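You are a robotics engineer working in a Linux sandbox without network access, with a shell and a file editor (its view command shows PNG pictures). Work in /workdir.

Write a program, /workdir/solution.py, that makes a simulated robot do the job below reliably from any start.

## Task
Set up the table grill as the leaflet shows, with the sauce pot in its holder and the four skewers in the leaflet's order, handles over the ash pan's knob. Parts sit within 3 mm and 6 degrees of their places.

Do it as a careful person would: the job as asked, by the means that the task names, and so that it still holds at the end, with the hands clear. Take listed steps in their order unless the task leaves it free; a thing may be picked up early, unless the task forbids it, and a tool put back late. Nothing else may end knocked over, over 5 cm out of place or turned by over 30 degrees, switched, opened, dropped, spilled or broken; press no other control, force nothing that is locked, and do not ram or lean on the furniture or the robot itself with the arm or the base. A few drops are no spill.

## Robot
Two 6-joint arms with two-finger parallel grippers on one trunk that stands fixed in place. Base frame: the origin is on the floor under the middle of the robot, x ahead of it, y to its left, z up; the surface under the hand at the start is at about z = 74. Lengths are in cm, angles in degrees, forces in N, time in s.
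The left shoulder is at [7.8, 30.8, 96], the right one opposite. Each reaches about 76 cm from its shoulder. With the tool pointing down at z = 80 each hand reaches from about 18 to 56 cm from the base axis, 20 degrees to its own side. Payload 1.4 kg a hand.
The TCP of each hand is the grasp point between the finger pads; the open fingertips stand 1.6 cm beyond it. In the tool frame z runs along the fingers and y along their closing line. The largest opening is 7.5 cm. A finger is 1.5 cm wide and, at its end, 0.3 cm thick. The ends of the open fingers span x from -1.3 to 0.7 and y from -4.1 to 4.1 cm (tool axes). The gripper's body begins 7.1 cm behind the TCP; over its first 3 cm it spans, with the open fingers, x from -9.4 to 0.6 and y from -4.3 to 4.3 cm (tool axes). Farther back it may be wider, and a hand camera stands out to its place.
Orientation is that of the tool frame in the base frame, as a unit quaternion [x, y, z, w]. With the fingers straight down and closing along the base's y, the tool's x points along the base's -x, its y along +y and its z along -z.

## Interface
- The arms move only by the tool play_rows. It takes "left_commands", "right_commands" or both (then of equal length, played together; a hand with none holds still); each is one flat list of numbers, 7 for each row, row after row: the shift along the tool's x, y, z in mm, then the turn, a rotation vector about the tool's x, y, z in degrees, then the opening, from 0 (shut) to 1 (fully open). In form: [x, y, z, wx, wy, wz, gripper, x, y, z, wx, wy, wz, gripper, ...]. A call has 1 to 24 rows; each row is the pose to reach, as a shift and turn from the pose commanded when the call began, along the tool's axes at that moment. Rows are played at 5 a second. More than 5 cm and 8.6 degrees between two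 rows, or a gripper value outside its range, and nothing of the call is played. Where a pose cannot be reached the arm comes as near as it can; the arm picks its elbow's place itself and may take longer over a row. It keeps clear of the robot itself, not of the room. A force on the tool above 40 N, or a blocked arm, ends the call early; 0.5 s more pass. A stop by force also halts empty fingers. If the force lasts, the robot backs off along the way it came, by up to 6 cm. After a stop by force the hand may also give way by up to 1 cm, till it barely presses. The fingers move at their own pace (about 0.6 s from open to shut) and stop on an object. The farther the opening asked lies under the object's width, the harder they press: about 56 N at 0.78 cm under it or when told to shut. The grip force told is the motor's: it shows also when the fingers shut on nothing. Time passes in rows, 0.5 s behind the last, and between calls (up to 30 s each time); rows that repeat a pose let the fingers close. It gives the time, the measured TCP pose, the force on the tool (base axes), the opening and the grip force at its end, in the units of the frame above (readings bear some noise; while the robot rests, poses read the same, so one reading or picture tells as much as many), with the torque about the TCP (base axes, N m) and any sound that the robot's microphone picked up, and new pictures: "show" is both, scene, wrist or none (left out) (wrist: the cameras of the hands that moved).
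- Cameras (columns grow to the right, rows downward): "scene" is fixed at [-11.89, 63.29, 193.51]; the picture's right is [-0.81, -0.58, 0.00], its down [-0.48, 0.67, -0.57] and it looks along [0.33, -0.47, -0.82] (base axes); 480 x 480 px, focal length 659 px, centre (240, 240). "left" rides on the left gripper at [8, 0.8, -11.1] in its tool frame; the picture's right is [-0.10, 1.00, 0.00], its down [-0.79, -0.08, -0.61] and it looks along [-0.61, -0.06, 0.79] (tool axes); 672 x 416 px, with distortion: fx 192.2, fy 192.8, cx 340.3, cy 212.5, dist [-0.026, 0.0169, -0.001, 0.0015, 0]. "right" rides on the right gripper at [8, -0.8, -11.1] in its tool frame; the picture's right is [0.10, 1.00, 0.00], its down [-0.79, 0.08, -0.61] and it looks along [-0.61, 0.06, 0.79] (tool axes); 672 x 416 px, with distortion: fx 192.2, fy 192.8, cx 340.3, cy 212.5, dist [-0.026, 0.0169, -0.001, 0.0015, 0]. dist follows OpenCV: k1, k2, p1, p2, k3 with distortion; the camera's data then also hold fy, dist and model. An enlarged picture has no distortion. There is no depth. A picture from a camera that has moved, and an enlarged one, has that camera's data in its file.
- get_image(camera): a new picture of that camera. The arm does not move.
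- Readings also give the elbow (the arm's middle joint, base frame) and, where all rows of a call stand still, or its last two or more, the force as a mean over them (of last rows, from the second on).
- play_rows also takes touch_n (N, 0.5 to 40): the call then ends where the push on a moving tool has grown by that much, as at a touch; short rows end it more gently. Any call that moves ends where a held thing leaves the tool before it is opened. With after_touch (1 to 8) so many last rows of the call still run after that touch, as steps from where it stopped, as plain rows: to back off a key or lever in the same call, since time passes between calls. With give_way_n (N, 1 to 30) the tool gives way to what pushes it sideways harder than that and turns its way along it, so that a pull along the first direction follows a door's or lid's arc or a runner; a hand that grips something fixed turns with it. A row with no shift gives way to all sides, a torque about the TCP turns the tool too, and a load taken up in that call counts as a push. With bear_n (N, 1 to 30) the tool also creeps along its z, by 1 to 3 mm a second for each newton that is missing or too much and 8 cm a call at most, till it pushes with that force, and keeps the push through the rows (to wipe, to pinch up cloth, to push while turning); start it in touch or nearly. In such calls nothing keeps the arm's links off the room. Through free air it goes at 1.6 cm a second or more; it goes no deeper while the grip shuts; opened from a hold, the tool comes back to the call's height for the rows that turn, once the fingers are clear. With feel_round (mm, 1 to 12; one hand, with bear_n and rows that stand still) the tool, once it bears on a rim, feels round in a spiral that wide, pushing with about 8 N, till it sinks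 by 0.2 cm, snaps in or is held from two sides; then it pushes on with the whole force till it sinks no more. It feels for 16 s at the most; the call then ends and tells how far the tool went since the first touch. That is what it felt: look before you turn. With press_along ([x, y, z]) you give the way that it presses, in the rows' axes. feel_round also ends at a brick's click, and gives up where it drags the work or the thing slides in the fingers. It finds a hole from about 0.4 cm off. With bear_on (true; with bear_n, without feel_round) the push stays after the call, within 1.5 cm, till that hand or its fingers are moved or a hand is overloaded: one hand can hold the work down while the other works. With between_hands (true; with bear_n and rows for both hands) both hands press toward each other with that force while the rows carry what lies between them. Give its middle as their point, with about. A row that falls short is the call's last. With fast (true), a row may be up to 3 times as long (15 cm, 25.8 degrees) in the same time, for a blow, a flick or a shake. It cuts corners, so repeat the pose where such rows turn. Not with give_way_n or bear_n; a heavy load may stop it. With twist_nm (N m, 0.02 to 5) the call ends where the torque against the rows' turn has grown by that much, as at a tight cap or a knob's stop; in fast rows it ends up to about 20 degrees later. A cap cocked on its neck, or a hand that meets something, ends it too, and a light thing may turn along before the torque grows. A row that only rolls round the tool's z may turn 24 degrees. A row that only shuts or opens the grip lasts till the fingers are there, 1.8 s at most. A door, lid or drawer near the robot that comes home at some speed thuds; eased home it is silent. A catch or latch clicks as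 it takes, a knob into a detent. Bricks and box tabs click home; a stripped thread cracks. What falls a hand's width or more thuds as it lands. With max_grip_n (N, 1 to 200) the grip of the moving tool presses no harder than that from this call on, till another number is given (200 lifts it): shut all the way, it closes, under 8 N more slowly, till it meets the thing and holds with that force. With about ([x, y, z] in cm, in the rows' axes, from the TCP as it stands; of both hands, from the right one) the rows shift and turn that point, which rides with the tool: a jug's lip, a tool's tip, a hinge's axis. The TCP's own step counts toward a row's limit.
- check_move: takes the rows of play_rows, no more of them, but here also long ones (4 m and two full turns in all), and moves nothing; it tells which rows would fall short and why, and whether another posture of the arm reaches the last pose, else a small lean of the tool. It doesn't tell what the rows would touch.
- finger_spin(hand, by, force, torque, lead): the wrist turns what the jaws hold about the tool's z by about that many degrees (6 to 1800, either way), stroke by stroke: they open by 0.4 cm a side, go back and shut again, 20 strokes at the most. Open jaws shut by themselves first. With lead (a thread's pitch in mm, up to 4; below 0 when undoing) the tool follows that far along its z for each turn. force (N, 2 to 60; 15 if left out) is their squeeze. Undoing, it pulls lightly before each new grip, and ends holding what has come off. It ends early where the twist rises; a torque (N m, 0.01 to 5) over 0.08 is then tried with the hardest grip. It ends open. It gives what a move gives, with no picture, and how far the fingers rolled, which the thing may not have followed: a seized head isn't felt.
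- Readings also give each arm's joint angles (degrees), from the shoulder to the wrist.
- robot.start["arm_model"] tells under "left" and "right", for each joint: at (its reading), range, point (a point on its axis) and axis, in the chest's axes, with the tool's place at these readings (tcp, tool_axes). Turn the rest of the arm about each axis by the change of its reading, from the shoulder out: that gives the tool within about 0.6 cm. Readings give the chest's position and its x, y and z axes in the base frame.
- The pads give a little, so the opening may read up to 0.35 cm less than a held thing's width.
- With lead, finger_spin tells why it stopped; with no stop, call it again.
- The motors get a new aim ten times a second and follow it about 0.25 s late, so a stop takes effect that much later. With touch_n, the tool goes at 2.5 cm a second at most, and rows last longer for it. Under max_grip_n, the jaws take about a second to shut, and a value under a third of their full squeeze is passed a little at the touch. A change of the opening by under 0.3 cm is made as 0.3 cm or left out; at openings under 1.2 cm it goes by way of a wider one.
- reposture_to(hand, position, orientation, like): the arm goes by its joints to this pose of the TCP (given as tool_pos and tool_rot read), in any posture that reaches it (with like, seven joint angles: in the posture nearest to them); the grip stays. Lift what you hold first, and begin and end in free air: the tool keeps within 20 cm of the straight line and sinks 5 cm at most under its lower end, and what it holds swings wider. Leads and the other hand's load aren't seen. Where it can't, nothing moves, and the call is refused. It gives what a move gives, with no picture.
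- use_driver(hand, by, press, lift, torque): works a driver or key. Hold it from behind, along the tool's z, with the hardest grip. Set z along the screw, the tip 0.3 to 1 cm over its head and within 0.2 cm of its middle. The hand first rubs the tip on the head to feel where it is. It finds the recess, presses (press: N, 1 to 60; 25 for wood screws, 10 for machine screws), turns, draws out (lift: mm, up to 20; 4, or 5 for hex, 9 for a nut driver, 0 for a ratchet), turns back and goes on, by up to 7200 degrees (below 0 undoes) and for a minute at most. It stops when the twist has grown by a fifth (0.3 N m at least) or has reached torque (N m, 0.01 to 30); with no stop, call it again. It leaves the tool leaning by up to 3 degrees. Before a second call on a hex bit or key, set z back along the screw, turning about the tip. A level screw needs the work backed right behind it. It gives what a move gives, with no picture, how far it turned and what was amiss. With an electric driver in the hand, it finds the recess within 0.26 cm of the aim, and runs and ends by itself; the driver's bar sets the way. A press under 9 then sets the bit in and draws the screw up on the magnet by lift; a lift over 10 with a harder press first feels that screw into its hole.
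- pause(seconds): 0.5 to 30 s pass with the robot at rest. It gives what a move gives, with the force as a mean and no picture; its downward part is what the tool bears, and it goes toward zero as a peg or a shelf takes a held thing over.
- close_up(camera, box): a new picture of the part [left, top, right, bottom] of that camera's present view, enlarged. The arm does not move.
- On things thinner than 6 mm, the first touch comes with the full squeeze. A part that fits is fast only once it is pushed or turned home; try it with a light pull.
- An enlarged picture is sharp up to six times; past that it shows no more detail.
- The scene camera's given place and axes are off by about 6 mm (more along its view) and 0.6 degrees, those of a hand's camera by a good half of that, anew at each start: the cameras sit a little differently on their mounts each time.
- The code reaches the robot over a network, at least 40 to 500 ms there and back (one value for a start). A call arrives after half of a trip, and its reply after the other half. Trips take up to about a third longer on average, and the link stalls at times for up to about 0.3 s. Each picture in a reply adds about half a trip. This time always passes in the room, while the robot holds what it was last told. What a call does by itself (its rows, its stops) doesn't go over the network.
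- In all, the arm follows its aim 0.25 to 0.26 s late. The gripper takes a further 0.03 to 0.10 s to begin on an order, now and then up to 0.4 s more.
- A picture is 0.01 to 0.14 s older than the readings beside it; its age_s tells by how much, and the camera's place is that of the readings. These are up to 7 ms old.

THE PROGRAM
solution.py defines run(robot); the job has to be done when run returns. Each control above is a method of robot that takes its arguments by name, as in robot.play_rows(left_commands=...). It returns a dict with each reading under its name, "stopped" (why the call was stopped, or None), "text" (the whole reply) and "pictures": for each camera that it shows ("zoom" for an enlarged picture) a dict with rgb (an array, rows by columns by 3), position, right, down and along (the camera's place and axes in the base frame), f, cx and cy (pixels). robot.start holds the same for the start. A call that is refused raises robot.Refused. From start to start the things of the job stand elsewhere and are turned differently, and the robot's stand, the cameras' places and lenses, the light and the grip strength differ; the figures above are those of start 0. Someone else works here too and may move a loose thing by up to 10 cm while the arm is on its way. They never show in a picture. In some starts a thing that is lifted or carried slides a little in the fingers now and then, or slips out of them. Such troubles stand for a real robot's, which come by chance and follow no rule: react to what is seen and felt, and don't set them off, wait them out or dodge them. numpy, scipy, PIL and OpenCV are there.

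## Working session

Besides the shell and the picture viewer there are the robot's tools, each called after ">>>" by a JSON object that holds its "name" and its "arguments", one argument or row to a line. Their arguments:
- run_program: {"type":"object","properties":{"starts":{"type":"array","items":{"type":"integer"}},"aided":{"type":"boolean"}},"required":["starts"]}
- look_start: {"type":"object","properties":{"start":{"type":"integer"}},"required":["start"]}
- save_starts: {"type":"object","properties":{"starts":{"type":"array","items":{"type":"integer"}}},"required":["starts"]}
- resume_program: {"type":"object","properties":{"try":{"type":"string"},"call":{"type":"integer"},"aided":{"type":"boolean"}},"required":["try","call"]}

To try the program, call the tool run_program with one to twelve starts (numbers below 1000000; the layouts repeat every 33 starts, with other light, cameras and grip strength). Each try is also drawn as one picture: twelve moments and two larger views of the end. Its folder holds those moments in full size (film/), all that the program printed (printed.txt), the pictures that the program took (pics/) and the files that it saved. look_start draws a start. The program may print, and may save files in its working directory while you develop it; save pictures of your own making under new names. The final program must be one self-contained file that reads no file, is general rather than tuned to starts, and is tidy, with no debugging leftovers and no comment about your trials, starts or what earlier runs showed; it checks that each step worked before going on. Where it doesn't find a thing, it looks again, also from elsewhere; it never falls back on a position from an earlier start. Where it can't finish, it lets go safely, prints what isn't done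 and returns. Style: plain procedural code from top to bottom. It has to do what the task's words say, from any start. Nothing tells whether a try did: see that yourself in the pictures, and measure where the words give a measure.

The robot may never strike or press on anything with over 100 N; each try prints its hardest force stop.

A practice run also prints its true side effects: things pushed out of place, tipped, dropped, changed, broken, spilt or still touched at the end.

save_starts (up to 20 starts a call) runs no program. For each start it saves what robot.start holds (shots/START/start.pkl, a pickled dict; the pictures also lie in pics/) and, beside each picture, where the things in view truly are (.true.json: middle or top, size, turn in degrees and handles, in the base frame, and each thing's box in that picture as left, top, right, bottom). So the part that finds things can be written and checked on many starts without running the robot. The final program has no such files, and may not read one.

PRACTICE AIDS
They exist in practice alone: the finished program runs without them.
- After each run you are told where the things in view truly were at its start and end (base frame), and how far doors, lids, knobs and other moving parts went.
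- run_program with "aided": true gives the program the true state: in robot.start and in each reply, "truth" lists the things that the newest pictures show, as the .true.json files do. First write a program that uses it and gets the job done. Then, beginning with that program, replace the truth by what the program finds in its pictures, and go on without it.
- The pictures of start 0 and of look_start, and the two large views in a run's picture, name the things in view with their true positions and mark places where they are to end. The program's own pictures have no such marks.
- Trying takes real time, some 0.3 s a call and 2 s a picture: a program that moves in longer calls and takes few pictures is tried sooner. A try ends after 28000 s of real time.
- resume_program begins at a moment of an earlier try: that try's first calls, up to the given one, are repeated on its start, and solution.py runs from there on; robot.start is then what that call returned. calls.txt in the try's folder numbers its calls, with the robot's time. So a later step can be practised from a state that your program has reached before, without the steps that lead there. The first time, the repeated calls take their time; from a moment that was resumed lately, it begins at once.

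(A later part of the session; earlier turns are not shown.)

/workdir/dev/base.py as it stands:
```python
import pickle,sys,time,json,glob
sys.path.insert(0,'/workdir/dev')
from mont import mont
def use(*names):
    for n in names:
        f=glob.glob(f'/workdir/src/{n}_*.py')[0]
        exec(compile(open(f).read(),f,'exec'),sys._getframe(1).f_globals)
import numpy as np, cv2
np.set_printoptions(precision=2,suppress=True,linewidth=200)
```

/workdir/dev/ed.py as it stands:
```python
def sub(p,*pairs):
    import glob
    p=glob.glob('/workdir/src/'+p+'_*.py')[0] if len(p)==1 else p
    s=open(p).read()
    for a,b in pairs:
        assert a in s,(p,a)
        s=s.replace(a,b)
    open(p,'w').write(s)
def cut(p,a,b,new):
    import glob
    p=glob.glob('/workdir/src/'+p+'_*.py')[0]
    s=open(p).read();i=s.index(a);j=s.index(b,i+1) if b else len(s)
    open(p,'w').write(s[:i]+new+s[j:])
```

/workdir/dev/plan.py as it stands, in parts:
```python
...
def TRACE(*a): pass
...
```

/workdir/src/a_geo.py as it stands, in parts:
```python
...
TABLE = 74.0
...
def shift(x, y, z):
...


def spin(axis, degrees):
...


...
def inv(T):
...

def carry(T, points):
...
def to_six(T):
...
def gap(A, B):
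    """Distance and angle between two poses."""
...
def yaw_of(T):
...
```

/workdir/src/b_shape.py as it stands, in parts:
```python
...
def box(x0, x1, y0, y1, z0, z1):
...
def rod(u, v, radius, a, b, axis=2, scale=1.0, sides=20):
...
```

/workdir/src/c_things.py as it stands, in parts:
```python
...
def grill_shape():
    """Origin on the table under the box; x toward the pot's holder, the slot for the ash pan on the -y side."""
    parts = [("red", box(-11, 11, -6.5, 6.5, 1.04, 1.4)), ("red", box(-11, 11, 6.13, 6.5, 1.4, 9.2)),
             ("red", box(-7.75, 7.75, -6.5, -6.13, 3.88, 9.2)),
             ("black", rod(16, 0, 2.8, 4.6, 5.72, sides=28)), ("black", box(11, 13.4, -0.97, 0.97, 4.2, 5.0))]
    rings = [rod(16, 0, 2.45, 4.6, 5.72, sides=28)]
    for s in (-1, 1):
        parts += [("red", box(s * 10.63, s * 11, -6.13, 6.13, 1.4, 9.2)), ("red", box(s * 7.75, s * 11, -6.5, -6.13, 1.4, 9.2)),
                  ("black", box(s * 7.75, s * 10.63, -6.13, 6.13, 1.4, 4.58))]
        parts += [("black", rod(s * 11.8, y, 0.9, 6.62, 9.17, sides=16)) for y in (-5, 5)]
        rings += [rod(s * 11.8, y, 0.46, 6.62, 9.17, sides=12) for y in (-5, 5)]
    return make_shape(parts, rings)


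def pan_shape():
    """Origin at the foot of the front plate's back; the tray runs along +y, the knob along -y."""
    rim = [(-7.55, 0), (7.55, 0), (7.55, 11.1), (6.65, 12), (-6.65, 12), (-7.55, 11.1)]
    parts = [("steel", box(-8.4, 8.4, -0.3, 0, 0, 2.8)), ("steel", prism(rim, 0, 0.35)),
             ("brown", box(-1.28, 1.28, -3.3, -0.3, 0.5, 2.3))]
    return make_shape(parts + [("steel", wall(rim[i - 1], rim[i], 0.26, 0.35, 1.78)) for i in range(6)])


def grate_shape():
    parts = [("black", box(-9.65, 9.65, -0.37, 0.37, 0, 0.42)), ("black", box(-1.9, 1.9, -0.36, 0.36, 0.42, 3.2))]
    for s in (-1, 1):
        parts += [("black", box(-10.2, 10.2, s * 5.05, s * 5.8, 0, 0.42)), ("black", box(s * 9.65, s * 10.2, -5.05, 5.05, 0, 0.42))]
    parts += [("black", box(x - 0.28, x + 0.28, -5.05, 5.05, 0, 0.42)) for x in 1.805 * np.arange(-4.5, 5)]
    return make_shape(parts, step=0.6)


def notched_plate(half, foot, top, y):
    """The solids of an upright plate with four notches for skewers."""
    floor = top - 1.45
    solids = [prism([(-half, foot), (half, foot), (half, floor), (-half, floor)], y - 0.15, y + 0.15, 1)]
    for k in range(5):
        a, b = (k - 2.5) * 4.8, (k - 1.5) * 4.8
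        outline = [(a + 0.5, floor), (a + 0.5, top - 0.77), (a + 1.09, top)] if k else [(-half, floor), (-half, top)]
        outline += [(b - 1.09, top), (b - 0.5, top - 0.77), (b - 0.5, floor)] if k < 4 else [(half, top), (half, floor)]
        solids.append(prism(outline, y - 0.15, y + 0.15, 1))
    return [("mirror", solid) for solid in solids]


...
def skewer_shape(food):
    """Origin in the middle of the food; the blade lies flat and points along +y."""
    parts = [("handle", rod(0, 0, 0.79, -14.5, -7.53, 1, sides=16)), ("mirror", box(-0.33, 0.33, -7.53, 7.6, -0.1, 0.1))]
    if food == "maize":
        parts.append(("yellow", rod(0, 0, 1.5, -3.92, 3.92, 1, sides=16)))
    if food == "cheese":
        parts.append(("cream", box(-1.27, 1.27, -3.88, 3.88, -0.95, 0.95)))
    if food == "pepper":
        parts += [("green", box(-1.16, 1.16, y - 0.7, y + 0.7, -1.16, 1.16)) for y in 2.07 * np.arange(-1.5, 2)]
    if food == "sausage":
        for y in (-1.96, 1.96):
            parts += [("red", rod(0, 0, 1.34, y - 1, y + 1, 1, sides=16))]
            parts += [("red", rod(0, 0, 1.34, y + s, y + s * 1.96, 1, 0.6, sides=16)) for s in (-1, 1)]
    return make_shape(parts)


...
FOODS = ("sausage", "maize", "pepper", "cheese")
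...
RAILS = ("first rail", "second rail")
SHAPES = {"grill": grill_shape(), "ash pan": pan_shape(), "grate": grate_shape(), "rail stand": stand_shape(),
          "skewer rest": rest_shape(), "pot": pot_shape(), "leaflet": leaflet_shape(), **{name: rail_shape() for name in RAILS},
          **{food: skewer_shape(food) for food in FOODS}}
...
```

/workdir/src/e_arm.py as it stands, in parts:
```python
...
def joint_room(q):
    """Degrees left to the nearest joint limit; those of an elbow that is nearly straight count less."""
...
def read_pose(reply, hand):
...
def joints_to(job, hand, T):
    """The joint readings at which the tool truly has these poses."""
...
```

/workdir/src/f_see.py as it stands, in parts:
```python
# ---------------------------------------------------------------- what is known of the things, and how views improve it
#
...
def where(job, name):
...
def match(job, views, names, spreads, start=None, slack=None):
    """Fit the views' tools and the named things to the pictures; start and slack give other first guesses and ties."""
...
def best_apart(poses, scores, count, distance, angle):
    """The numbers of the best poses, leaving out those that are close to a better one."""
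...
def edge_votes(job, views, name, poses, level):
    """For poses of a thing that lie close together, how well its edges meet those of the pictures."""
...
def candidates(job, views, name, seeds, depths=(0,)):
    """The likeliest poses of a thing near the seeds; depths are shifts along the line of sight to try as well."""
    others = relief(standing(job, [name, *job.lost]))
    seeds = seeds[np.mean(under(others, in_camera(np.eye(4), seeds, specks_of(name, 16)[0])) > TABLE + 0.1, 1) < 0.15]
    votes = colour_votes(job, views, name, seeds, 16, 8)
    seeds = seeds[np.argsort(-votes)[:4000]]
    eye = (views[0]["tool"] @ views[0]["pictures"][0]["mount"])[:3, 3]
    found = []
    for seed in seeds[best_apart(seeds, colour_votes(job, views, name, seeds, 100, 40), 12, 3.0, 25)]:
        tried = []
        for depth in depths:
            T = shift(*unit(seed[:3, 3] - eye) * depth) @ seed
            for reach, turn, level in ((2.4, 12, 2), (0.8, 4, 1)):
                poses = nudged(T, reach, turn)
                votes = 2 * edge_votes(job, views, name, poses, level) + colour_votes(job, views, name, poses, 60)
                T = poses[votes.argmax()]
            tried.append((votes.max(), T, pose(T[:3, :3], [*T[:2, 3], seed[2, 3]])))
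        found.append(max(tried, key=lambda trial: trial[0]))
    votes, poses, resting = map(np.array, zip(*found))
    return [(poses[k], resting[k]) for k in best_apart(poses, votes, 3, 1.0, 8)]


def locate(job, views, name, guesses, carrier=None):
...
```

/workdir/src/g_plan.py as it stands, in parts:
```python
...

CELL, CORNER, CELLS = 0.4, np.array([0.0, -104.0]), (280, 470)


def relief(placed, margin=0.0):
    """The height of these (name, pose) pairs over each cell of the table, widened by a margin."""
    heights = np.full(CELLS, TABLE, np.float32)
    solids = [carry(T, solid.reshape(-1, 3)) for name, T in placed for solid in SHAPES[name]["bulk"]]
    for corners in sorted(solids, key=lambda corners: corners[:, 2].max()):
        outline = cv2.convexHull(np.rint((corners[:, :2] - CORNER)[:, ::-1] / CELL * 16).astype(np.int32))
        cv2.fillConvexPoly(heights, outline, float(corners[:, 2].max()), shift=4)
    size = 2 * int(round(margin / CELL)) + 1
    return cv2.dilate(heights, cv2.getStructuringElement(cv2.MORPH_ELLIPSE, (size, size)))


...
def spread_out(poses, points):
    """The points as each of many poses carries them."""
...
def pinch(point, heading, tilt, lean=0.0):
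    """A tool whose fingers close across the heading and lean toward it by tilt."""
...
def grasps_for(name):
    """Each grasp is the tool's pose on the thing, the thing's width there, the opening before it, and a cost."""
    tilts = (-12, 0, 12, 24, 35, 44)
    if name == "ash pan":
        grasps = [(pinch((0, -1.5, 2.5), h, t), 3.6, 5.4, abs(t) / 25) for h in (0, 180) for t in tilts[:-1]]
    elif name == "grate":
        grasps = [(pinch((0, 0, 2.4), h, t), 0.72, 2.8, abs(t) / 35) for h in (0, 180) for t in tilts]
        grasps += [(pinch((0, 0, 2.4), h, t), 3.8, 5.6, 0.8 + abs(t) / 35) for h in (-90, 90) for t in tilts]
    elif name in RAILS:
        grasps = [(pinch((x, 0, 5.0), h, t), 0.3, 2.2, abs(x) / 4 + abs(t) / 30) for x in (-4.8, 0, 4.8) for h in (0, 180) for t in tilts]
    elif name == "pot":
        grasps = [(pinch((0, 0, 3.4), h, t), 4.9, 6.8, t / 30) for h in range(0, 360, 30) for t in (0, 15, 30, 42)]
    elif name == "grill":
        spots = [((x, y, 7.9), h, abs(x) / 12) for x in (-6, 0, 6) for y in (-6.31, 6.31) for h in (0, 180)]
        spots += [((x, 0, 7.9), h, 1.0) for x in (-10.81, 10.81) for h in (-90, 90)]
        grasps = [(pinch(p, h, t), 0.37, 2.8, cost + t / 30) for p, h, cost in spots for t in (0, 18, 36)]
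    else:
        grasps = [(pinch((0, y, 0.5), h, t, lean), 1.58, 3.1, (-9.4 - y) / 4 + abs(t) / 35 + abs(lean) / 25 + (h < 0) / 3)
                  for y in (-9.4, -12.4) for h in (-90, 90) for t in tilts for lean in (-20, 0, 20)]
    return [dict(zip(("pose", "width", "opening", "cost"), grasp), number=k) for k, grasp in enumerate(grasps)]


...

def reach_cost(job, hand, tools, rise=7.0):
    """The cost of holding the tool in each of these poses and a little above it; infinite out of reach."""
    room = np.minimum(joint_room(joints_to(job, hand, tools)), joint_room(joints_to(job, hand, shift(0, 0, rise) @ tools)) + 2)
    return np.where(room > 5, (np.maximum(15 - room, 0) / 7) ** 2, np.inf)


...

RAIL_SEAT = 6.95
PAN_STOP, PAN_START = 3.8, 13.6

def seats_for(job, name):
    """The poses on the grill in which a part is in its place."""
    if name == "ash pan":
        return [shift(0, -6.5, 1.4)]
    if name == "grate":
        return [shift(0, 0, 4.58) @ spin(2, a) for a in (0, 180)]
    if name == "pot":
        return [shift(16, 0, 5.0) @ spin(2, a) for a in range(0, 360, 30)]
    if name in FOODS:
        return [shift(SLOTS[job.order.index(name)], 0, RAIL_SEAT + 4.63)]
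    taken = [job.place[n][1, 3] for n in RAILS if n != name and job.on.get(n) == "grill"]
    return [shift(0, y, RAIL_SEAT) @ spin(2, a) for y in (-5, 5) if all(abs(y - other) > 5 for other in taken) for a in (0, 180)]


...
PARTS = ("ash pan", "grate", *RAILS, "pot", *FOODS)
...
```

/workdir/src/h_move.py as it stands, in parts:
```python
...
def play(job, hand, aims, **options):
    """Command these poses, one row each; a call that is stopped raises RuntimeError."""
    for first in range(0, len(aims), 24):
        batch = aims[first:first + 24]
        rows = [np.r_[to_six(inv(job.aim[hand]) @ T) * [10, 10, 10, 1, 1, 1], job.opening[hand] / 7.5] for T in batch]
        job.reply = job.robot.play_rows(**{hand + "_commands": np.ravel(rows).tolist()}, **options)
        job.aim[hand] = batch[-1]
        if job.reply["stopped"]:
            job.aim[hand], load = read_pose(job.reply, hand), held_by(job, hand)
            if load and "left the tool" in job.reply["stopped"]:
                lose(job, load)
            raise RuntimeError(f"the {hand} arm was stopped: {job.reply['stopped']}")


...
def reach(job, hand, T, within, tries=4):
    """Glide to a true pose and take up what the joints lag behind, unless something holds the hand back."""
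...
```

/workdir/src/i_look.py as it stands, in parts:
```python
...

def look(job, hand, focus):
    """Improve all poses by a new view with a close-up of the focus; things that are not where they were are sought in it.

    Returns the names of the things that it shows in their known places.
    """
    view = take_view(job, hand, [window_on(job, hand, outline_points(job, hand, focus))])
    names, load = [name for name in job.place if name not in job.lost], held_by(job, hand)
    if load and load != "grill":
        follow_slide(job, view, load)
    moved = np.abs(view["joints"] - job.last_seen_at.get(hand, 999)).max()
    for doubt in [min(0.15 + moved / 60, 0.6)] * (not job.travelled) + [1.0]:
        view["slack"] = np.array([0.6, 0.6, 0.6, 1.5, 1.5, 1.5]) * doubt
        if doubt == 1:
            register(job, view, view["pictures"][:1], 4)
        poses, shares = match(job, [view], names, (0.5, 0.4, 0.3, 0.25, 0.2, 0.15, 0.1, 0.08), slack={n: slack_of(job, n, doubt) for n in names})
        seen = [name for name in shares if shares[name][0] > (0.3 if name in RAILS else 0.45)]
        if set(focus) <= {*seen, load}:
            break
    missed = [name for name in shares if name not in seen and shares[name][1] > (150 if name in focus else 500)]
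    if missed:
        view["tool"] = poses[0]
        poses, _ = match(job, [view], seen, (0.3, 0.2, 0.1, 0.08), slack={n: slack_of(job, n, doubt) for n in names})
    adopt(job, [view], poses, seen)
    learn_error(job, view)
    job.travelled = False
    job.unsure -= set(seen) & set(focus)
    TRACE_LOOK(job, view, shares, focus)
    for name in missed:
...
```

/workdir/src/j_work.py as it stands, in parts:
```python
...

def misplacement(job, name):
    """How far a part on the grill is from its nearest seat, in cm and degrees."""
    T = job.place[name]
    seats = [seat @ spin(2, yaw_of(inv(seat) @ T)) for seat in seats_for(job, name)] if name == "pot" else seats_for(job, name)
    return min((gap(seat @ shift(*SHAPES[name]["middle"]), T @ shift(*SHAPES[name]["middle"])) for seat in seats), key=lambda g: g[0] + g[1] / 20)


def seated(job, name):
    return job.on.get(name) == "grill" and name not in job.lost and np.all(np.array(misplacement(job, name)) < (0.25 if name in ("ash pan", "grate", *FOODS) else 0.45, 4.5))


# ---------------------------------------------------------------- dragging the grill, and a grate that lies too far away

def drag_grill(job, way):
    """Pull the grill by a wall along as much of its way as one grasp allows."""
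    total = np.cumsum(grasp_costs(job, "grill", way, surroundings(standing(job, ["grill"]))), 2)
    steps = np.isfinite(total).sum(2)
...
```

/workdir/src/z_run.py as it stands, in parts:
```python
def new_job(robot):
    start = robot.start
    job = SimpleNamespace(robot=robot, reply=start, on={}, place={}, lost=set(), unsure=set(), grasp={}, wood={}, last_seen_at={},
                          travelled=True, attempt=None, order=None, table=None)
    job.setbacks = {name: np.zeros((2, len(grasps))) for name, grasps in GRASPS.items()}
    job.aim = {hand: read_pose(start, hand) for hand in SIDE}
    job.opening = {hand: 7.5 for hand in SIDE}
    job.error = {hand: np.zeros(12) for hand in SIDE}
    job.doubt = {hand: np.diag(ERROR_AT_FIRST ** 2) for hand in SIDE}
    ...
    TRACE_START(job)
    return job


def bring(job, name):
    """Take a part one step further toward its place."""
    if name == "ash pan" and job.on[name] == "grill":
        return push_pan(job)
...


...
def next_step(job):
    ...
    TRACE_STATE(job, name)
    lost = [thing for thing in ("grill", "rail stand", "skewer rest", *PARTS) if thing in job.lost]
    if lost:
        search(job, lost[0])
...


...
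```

>>> {"name": "run_program", "arguments": {
  "starts": [30]
}}

```text
start 30: the program ran to its end; ended at 57 s after 125 calls; force stops 0; side effects: none; picture: runs/020_start30/film.png
truly, at the start (base frame, cm): table grill middle [41.0, -8.3, 78.6], turned -94.0 degrees; ash pan middle [32.8, 22.5, 75.4], turned 71.0 degrees; fire grate middle [59.0, 17.9, 75.6], turned 180.0 degrees; notched rail middle [43.9, 42.7, 77.4], turned -7.0 degrees; notched rail middle [43.4, 38.4, 77.4], turned -7.0 degrees; sausage skewer middle [40.3, -45.9, 77.3], turned -90.0 degrees; maize skewer middle [40.2, -36.3, 77.3], turned -90.0 degrees; pepper skewer middle [40.3, -50.7, 77.3], turned -90.0 degrees; cheese skewer middle [40.3, -41.1, 77.3], turned -90.0 degrees; sauce pot middle [55.4, -0.1, 76.2], turned 177.0 degrees; rail stand middle [43.7, 40.5, 75.0], turned -97.0 degrees; skewer rest middle [43.7, -43.5, 76.3], turned -90.0 degrees
truly, at the end (base frame, cm): table grill middle [41.0, -8.3, 78.6], turned -94.0 degrees; ash pan middle [32.8, 22.5, 75.4], turned 71.0 degrees; fire grate middle [59.0, 17.9, 75.6], turned 180.0 degrees; notched rail middle [43.9, 42.7, 77.4], turned -7.0 degrees; notched rail middle [43.4, 38.4, 77.4], turned -7.0 degrees; sausage skewer middle [40.3, -45.9, 77.3], turned -90.0 degrees; maize skewer middle [40.2, -36.3, 77.3], turned -90.0 degrees; pepper skewer middle [40.3, -50.7, 77.3], turned -90.0 degrees; cheese skewer middle [40.3, -41.1, 77.3], turned -90.0 degrees; sauce pot middle [55.4, -0.1, 76.2], turned 177.0 degrees; skewer rest middle [43.7, -43.5, 76.3], turned -90.0 degrees; rail stand middle [43.7, 40.5, 75.0], turned -97.0 degrees
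```

```bash
cd /workdir; cut -c1-900 runs/020_start30/trace.txt
```

```text
[3 14 9] left hand would fall short: row 10, 11, 12, 13, 14, 15, 16, 17, 18, 19, 20, 21, 22 (row 10: the arm would meet the robot's body; short by 0.6 cm and 0.0 degrees; no clear posture reaches the last pose from here)
[3 14 9] ['stopped', 'text', 'left hand would fall short', 'pictures']
[3 14 10] -10 -90 0  87  87  87  87  81  ok  ok
[3 14 12] -10 0 0  87  87  75  75  75  75  ok
[3 14 14] -10 -90 24  87  87  87  87  82  ok  ok
[3 14 16] 0 -90 0  87  87  87  87  81  ok  ok
[3 14 18] 0 0 0  87  87  75  75  75  75  ok
[3 14 20] 0 -90 24  87  87  87  87  82  ok  ok
[3 14 23] 10 -90 0  87  87  87  87  81  ok  ok
[3 14 25] 10 0 0  87  87  75  75  75  75  ok
[3 14 28] 10 -90 24  87  87  87  87  82  ok  ok
[3 14 30] 20 -90 0  90  87  87  87  81  ok  ok
[3 14 32] 20 0 0  91  87  77  75  75  75  ok
[3 14 34] 20 -90 24  89  87  87  87  82  ok  ok
[3 14 37] 30 -90 0  95  98  93  87  81  ok  ok
[3 14 39] 30 0 0  97  94  92  91  88  75  ok
[3 14 41] 30 -90 24  90  94  93  87  82  ok  ok
[3 14 42] 42 -90 0  J   J   J   J   81  ok  ok
[3 14 45] 42 0 0  87  87  75  75  75  75  ok
[3 14 45] 42 -90 24  J   J   J   J   J   J   J 
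[3 14 45] 55 -90 0  J   J   J   J   J   J   J 
[3 14 47] 55 0 0  ok  ok  ok  ok  ok  ok  ok
[3 14 47] 55 -90 24  J   J   J   J   J   J   J 
```

```bash
cd /workdir; cat > dev/e3.py <<'E'
from ed import *
sub('c',("box(-11, 11, -6.5, 6.5, 1.04, 1.4)","box(-11, 11, -6.5, 6.5, 1.12, 1.4)"),("rod(16, 0, 2.45, 4.6","rod(16, 0, 2.52, 4.6"),("0.97, 4.2, 5.0)","0.97, 4.1, 4.8)"),
("0.9, 6.62, 9.17","0.9, 6.66, 9.2"),("0.46, 6.62, 9.17","0.63, 6.66, 9.2"),("-3.3, -0.3, 0.5, 2.3","-3.28, -0.3, 0.6, 2.4"),
("box(-1.9, 1.9, -0.36, 0.36, 0.42, 3.2)","box(-1.95, 1.95, -0.35, 0.35, 0.42, 3.18)"),("floor = top - 1.45","floor = top - 1.42"),
('''    parts = [("handle", rod(0, 0, 0.79, -14.5, -7.53, 1, sides=16)), ("mirror", box(-0.33, 0.33, -7.53, 7.6, -0.1, 0.1))]
''','''    parts = [("handle", rod(0, 0, 0.8, -14.13, -7.9, 1, sides=16)), ("mirror", box(-0.35, 0.35, -7.5, 7.6, -0.07, 0.07))]
    parts += [("handle", rod(0, 0, 0.8, a, b, 1, 0.75, sides=16)) for a, b in ((-14.13, -14.53), (-7.9, -7.5))]
'''),("rod(0, 0, 1.5, -3.92","rod(0, 0, 1.45, -3.92"),("box(-1.27, 1.27, -3.88, 3.88, -0.95, 0.95)","box(-1.3, 1.3, -3.88, 3.88, -0.9, 0.9)"),
("box(-1.16, 1.16, y - 0.7, y + 0.7, -1.16, 1.16)) for y in 2.07","box(-1.15, 1.15, y - 0.72, y + 0.72, -1.15, 1.15)) for y in 2.06"),
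("for y in (-1.96, 1.96):","for y in (-1.95, 1.95):"),("rod(0, 0, 1.34, y - 1, y + 1, 1","rod(0, 0, 1.37, y - 1.05, y + 1.05, 1"),("rod(0, 0, 1.34, y + s, y + s * 1.96, 1, 0.6,","rod(0, 0, 1.37, y + s * 1.05, y + s * 1.94, 1, 0.63,"))
sub('g',("RAIL_SEAT = 6.95","RAIL_SEAT = 7.0"),("RAIL_SEAT + 4.63","RAIL_SEAT + 4.66"),
('''    heights = np.full(CELLS, TABLE, np.float32)
    solids = [carry(T, solid.reshape(-1, 3)) for name, T in placed for solid in SHAPES[name]["bulk"]]
''','''    heights = np.full(CELLS, TABLE, np.float32)
    solids = [carry(T, solid.reshape(-1, 3)) for name, T in placed for solid in SHAPES[name]["bulk"]] + [PLATFORM.reshape(-1, 3)]
'''),("CELL, CORNER, CELLS = 0.4, np.array([0.0, -104.0]), (280, 470)\n","CELL, CORNER, CELLS = 0.4, np.array([0.0, -104.0]), (280, 470)\nPLATFORM = box(0, 16, -48, 48, TABLE, 85)\n"),
('''        grasps = [(pinch((0, -1.5, 2.5), h, t), 3.6, 5.4, abs(t) / 25) for h in (0, 180) for t in tilts[:-1]]
''','''        grasps = [(pinch((0, -1.5, 2.5), h, t), 3.6, 5.4, abs(t) / 25) for h in (0, 180) for t in tilts[:-1]]
        grasps += [(pinch((0, -1.9, 1.9), h, t), 2.58, 4.4, 1 + abs(t) / 25) for h, t in ((90, -12), (90, 0), (90, 12), (-90, -12), (-90, 0))]
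'''),
('''def reach_cost(job, hand, tools, rise=7.0):
    """The cost of holding the tool in each of these poses and a little above it; infinite out of reach."""
    room = np.minimum(joint_room(joints_to(job, hand, tools)), joint_room(joints_to(job, hand, shift(0, 0, rise) @ tools)) + 2)
    return np.where(room > 5, (np.maximum(15 - room, 0) / 7) ** 2, np.inf)
''','''EXTREMES = np.array([(x, y * s, z) for x, y, z in ((0.6, 4.1, 1.6), (-1.3, 4.1, 1.6), (1, 5.4, -4.5), (-5.4, 5.4, -4.5), (-10, 6.4, -6.9), (9.9, 2, -11))
                     for s in (-1, 1)])


def reach_cost(job, hand, tools, rise=7.0):
    """The cost of holding the tool in each of these poses and a little above it; infinite out of reach or at the robot's body."""
    room = np.minimum(joint_room(joints_to(job, hand, tools)), joint_room(joints_to(job, hand, shift(0, 0, rise) @ tools)) + 2)
    x, y, z = np.moveaxis(spread_out(tools, EXTREMES), 2, 0)
    body = np.minimum(np.maximum(x - 16.6, z - 85.6), np.hypot(x - 6, np.abs(y) - 30) - 7.5).min(1)
    return np.where((room > 5) & (body > 1), (np.maximum(15 - room, 0) / 7) ** 2 + np.maximum(2 - body, 0), np.inf)
'''),("PAN_STOP, PAN_START = 3.8,","PAN_STOP, PAN_START = 4.4,"))
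sub('h',('''        job.aim[hand] = batch[-1]
''','''        job.aim[hand] = read_pose(job.reply, hand) if "out of reach" in job.reply["text"] else batch[-1]
'''))
cut('i','    found = []\n    for k in [len(poses) // 2]','def look(','''    found = []
    for k in [len(poses) // 2] + best_apart(poses, edge_votes(job, [view], name, poses, 1), 3, 0.8, 5):
        job.place[name] = inv(view["tool"]) @ poses[k]
        slack = {name: (0.4, 0.03, 0.4, 0.3, 3, 0.3)} if found else None
        fitted, shares = match(job, [view], [name], (0.3, 0.25, 0.2, 0.15, 0.1, 0.08), slack=slack)
        found.append((*shares.get(name, (0, 0)), inv(fitted[0]) @ fitted[name]))
        if found[0][0] > 0.72:
            break
    share, length, _ = found[0]
    better = [trial for trial in found if trial[0] > max(share + 0.06, 0.5) and trial[1] > max(0.7 * length, 350)]
    job.place[name] = max(better, key=lambda trial: trial[0])[2] if better else held
    if better: TRACE('  SLID', name, np.array([t[0] for t in found]), to_six(job.place[name] @ inv(held)))


''')
sub('i',('''        seen = [name for name in shares if shares[name][0] > (0.3 if name in RAILS else 0.45)]
''','''        seen = [name for name in shares if shares[name][0] > (0.3 if name in (*RAILS, "skewer rest") else 0.42)]
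'''),('''    missed = [name for name in shares if name not in seen and shares[name][1] > (150 if name in focus else 500)]
''','''    missed = [name for name, (share, length) in shares.items() if name not in seen and (name in focus or share < 0.22 and length > 700)]
'''))
cut('j','def misplacement','# ------','''def misplacement(job, name):
    """How far a part on the grill is from its nearest seat: along the grill's axes in cm, and in degrees."""
    T, middle = job.place[name], SHAPES[name]["middle"] * (name not in FOODS)
    seats = [seat @ spin(2, yaw_of(inv(seat) @ T)) for seat in seats_for(job, name)] if name == "pot" else seats_for(job, name)
    return min((np.r_[carry(T, middle) - carry(seat, middle), gap(seat, T)[1]] for seat in seats), key=lambda off: np.linalg.norm(off * [1, 1, 1, 0.05]))


def seated(job, name):
    """Whether a part is in its place; the limits are tight in the directions in which its seat does not hold it."""
    if job.on.get(name) != "grill" or name in job.lost:
        return False
    limits = {"ash pan": (1, 0.17, 1, 5), "grate": (0.2, 0.2, 0.35, 3), "pot": (0.4, 0.4, 0.4, 6)}.get(name, (0.45, 0.17 if name in FOODS else 0.5, 0.4, 6))
    return np.all(np.abs(misplacement(job, name)) < np.maximum(limits, 0.15 + 0.05 * job.placings[name]))


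''')
sub('z',("    job.setbacks =","    job.placings = dict.fromkeys(PARTS, 0)\n    job.setbacks ="),
('''    lost = [thing for thing in ("grill", "rail stand", "skewer rest", *PARTS) if thing in job.lost]
''','''    needed = ("grill", "rail stand", "skewer rest", *PARTS) if name == "ash pan" else ("grill", job.on.get(name), name)
    lost = [thing for thing in needed if thing in job.lost]
'''),("        bring(job, name)\n","        bring(job, name)\n        job.placings[name] += job.on[name] == \"grill\"\n"))
E
cd dev; python3 e3.py; cat plan.py
```

```text
from base import *
use('a','b','c','d','e','f','g')
from top import top
def TRACE(*a): pass
L=pickle.load(open('lays.pkl','rb'))
def mkjob(s):
    W,edge=L[s]
    job=SimpleNamespace(on={},place={},wood={},lost=set(),error={h:np.zeros(12) for h in SIDE},order=list(FOODS))
    for n,T in W.items(): put(job,n,None,T)
    for n in RAILS: put(job,n,'rail stand',inv(W['rail stand'])@W[n])
    for n in FOODS:
        if W[n][2,3]>76.8: put(job,n,'skewer rest',inv(W['skewer rest'])@W[n])
    P=np.vstack([carry(T,SHAPES[n]['corners']) for n,T in W.items() if n not in FOODS and n not in('leaflet',)])
    job.table=(P[:,0].min()-2,P[:,0].max(),P[:,1].min()-2,P[:,1].max()+2)
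    return job
def test(s):
    job=mkjob(s);t=time.time()
    lc={n:lifting_costs(job,n).min() for n in PARTS}
    r=grill_plan(job)
    o=f'{s} t {time.time()-t:.1f} lift '+' '.join('%.1f'%c for c in lc.values())
    W={n:where(job,n) for n in job.place}
    if r is None: return o+' NONE',top(W)
    way,moves=r
    o+=f' way {len(way)} turn {gap(way[0],way[-1])[1]:.0f} d {gap(way[0],way[-1])[0]:.0f} work {working_costs(job,way[-1:])[0]:.1f} {[m[:2] for m in moves]}'
    return o,top(W,extra=[(way[:,:2,3],(255,255,0))],ghost=[('grill',way[-1])]+[(m[0],m[3]) for m in moves])
if __name__=='__main__':
    from multiprocessing import Pool
    cv2.setNumThreads(1);ims=[];S=[int(a) for a in sys.argv[1:]] or list(range(33))
    with Pool(2) as p:
        for o,im in p.imap(test,S): print(o,flush=True);ims.append(im)
    mont(ims[:17],4,'/workdir/view/a.png',1,S[:17])
    if len(ims)>17: mont(ims[17:],4,'/workdir/view/b.png',1,S[17:])
```

```bash
cd /workdir; ls; ls dev src; wc -l src/*; cat dev/build.py; cat dev/plan.py; cat dev/trace.py
```

```text
dev
pics
runs
shots
solution.py
src
start0
view
dev:
__pycache__
base.py
build.py
cal.pkl
cal.py
cal2.py
cal3.pkl
cal3.py
col.py
cons.py
det.py
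dims.py
dims2.py
e1.py
e2.py
e3.py
ed.py
fing.py
hy.py
k0.py
kin.py
lay.py
lay2.py
lays.pkl
lib.py
mklay.py
mont.py
mot0.py
mot1.py
plan.py
sheet.py
show.py
show2.py
src_bak1
t.py
top.py
trace.py
v1.py
v2.py
v3.py
v4.py
v5.py
v6.py
x_body.py
x_dith.py
x_hyst.py
x_survey.py

src:
a_geo.py
b_shape.py
c_things.py
d_fit.py
e_arm.py
f_see.py
g_plan.py
h_move.py
i_look.py
j_work.py
z_run.py
   75 src/a_geo.py
   80 src/b_shape.py
  117 src/c_things.py
  214 src/d_fit.py
   92 src/e_arm.py
  290 src/f_see.py
  306 src/g_plan.py
  117 src/h_move.py
  226 src/i_look.py
  239 src/j_work.py
   97 src/z_run.py
 1853 total
import glob,sys,re
final='final' in sys.argv
parts=[open(f).read().strip('\n') for f in sorted(glob.glob('/workdir/src/*.py'))]
extra=[a for a in sys.argv[1:] if a.endswith('.py')]
s='\n\n\n'.join(parts)+'\n'
if final: s=''.join(l for l in s.splitlines(True) if 'TRACE' not in l)
else: s+='\n\n'+open('/workdir/dev/trace.py').read()+''.join('\n'+open(f).read() for f in extra)
s=re.sub(r'\n{4,}','\n\n\n',s)
compile(s,'s','exec');open('/workdir/solution.py','w').write(s);print(len(s.splitlines()),'lines')
from base import *
use('a','b','c','d','e','f','g')
from top import top
def TRACE(*a): pass
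L=pickle.load(open('lays.pkl','rb'))
def mkjob(s):
    W,edge=L[s]
    job=SimpleNamespace(on={},place={},wood={},lost=set(),error={h:np.zeros(12) for h in SIDE},order=list(FOODS))
    for n,T in W.items(): put(job,n,None,T)
    for n in RAILS: put(job,n,'rail stand',inv(W['rail stand'])@W[n])
    for n in FOODS:
        if W[n][2,3]>76.8: put(job,n,'skewer rest',inv(W['skewer rest'])@W[n])
    P=np.vstack([carry(T,SHAPES[n]['corners']) for n,T in W.items() if n not in FOODS and n not in('leaflet',)])
    job.table=(P[:,0].min()-2,P[:,0].max(),P[:,1].min()-2,P[:,1].max()+2)
    return job
def test(s):
    job=mkjob(s);t=time.time()
    lc={n:lifting_costs(job,n).min() for n in PARTS}
    r=grill_plan(job)
    o=f'{s} t {time.time()-t:.1f} lift '+' '.join('%.1f'%c for c in lc.values())
    W={n:where(job,n) for n in job.place}
    if r is None: return o+' NONE',top(W)
    way,moves=r
    o+=f' way {len(way)} turn {gap(way[0],way[-1])[1]:.0f} d {gap(way[0],way[-1])[0]:.0f} work {working_costs(job,way[-1:])[0]:.1f} {[m[:2] for m in moves]}'
    return o,top(W,extra=[(way[:,:2,3],(255,255,0))],ghost=[('grill',way[-1])]+[(m[0],m[3]) for m in moves])
if __name__=='__main__':
    from multiprocessing import Pool
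    cv2.setNumThreads(1);ims=[];S=[int(a) for a in sys.argv[1:]] or list(range(33))
    with Pool(2) as p:
        for o,im in p.imap(test,S): print(o,flush=True);ims.append(im)
    mont(ims[:17],4,'/workdir/view/a.png',1,S[:17])
    if len(ims)>17: mont(ims[17:],4,'/workdir/view/b.png',1,S[17:])
# development only
import pickle as _pk, time as _tm, sys as _sys, copy as _cp
_sys.path.insert(0,'/workdir/dev')
np.set_printoptions(precision=2,suppress=True,linewidth=220)
_T0=_tm.time(); _N=[0]; _TRUTH={}; _CALLS=[0]; _JOB=[None]
def TRACE(*a):
    t=_JOB[0].reply['t'] if _JOB[0] else 0
    open('trace.txt','a').write('[%d %.0f %.0f] '%(_CALLS[0],t,_tm.time()-_T0)+' '.join(('%.2f'%x if isinstance(x,(float,np.floating)) else str(x)) for x in a)+'\n')
class _Spy:
    def __init__(s,r): s.r=r; s.start=r.start; s.Refused=r.Refused
    def __getattr__(s,k):
        def f(**kw):
            _CALLS[0]+=1; r=getattr(s.r,k)(**kw)
            if r.get('truth') is not None and k=='get_image': _TRUTH['now']=r['truth']
            if r.get('sound'): TRACE('SOUND',r['sound'])
            elif k=='play_rows':
                extra=[l for l in r['text'].split('\n') if l and not l.startswith(('t:','left_','right_','chest','left joints allow','right joints allow'))]
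                if extra: TRACE('TEXT',extra)
            return r
        return f
def TRACE_START(job): job.robot=_Spy(job.robot); _JOB[0]=job
def _slim(v): return {**v,'pictures':[{k:x for k,x in p.items() if k in('rgb','f','centre','mount','size')} for p in v['pictures']]}
def _state(job): return {k:_cp.deepcopy(v) for k,v in vars(job).items() if k not in('robot','reply','lens')}|{'reply':{k:v for k,v in job.reply.items() if k not in('pictures',)},'lens':{h:{k:p[k] for k in('f','centre','size')} for h,p in job.lens.items()}}
def TRACE_SAVE(tag,job,views):
    _pk.dump((_state(job),[[_slim(v) for v in vs] for vs in views],_TRUTH.get('now')),open(f'{tag}.pkl','wb'))
def TRACE_STATE(job,tag): _pk.dump(_state(job),open(f'state_{_CALLS[0]}.pkl','wb')); TRACE('STATE',tag)
def TRACE_LOOK(job,view,shares,focus):
    from mot1 import true_poses
    _N[0]+=1; o=''
    tr=_TRUTH.get('now')
    if tr:
        W=true_poses(tr); ref=[n for n in focus if n in W and n not in RAILS and job.on[n] not in SIDE]
        for n in focus:
            for t in tr:
                if ref and n!=ref[0]:
                    for m,T in true_poses([t]).items():
                        if (m==n or (m in RAILS and n in RAILS)):
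                            X=inv(W[ref[0]])@T; Y=inv(where(job,ref[0]))@where(job,n)
                            mid=np.r_[SHAPES[n]['middle'],1]; c=(inv(W[ref[0]])@np.r_[t['centre'],1])[:3]; d=(Y@mid)[:3]-c
                            if np.linalg.norm(d)<2.5: o+=f' | {n} true {c} err {d} yaw {(yaw_of(Y)-yaw_of(X)+90)%180-90:.1f} tilt {t["tilt"]} est {np.degrees(np.arccos(min(1,Y[2,2]))):.1f}'
    TRACE('look',_N[0],view['hand'][0],'corr %.2f %.1f'%gap(view['guess'],view['tool']),' '.join('%s%s %.2f/%d'%('*'*(n in focus),n[:5],*shares[n]) for n in shares if n in focus or (shares[n][0]<0.5 and shares[n][1]>200)),o)
    st=_state(job); v=_slim(view)
    for p in v['pictures']: p['rgb']=cv2.imencode('.jpg',p['rgb'],[1,95])[1]
    _pk.dump((st,v,tr),open(f'look{_N[0]}.pkl','wb'))
def TRACE_RESUME(job):
    import os
    if job.reply['t']>1 and os.path.exists('/workdir/dev/resume.pkl'):
        st=_pk.load(open('/workdir/dev/resume.pkl','rb'))
        for k,v in st.items():
            if k not in('reply',): setattr(job,k,v)
```

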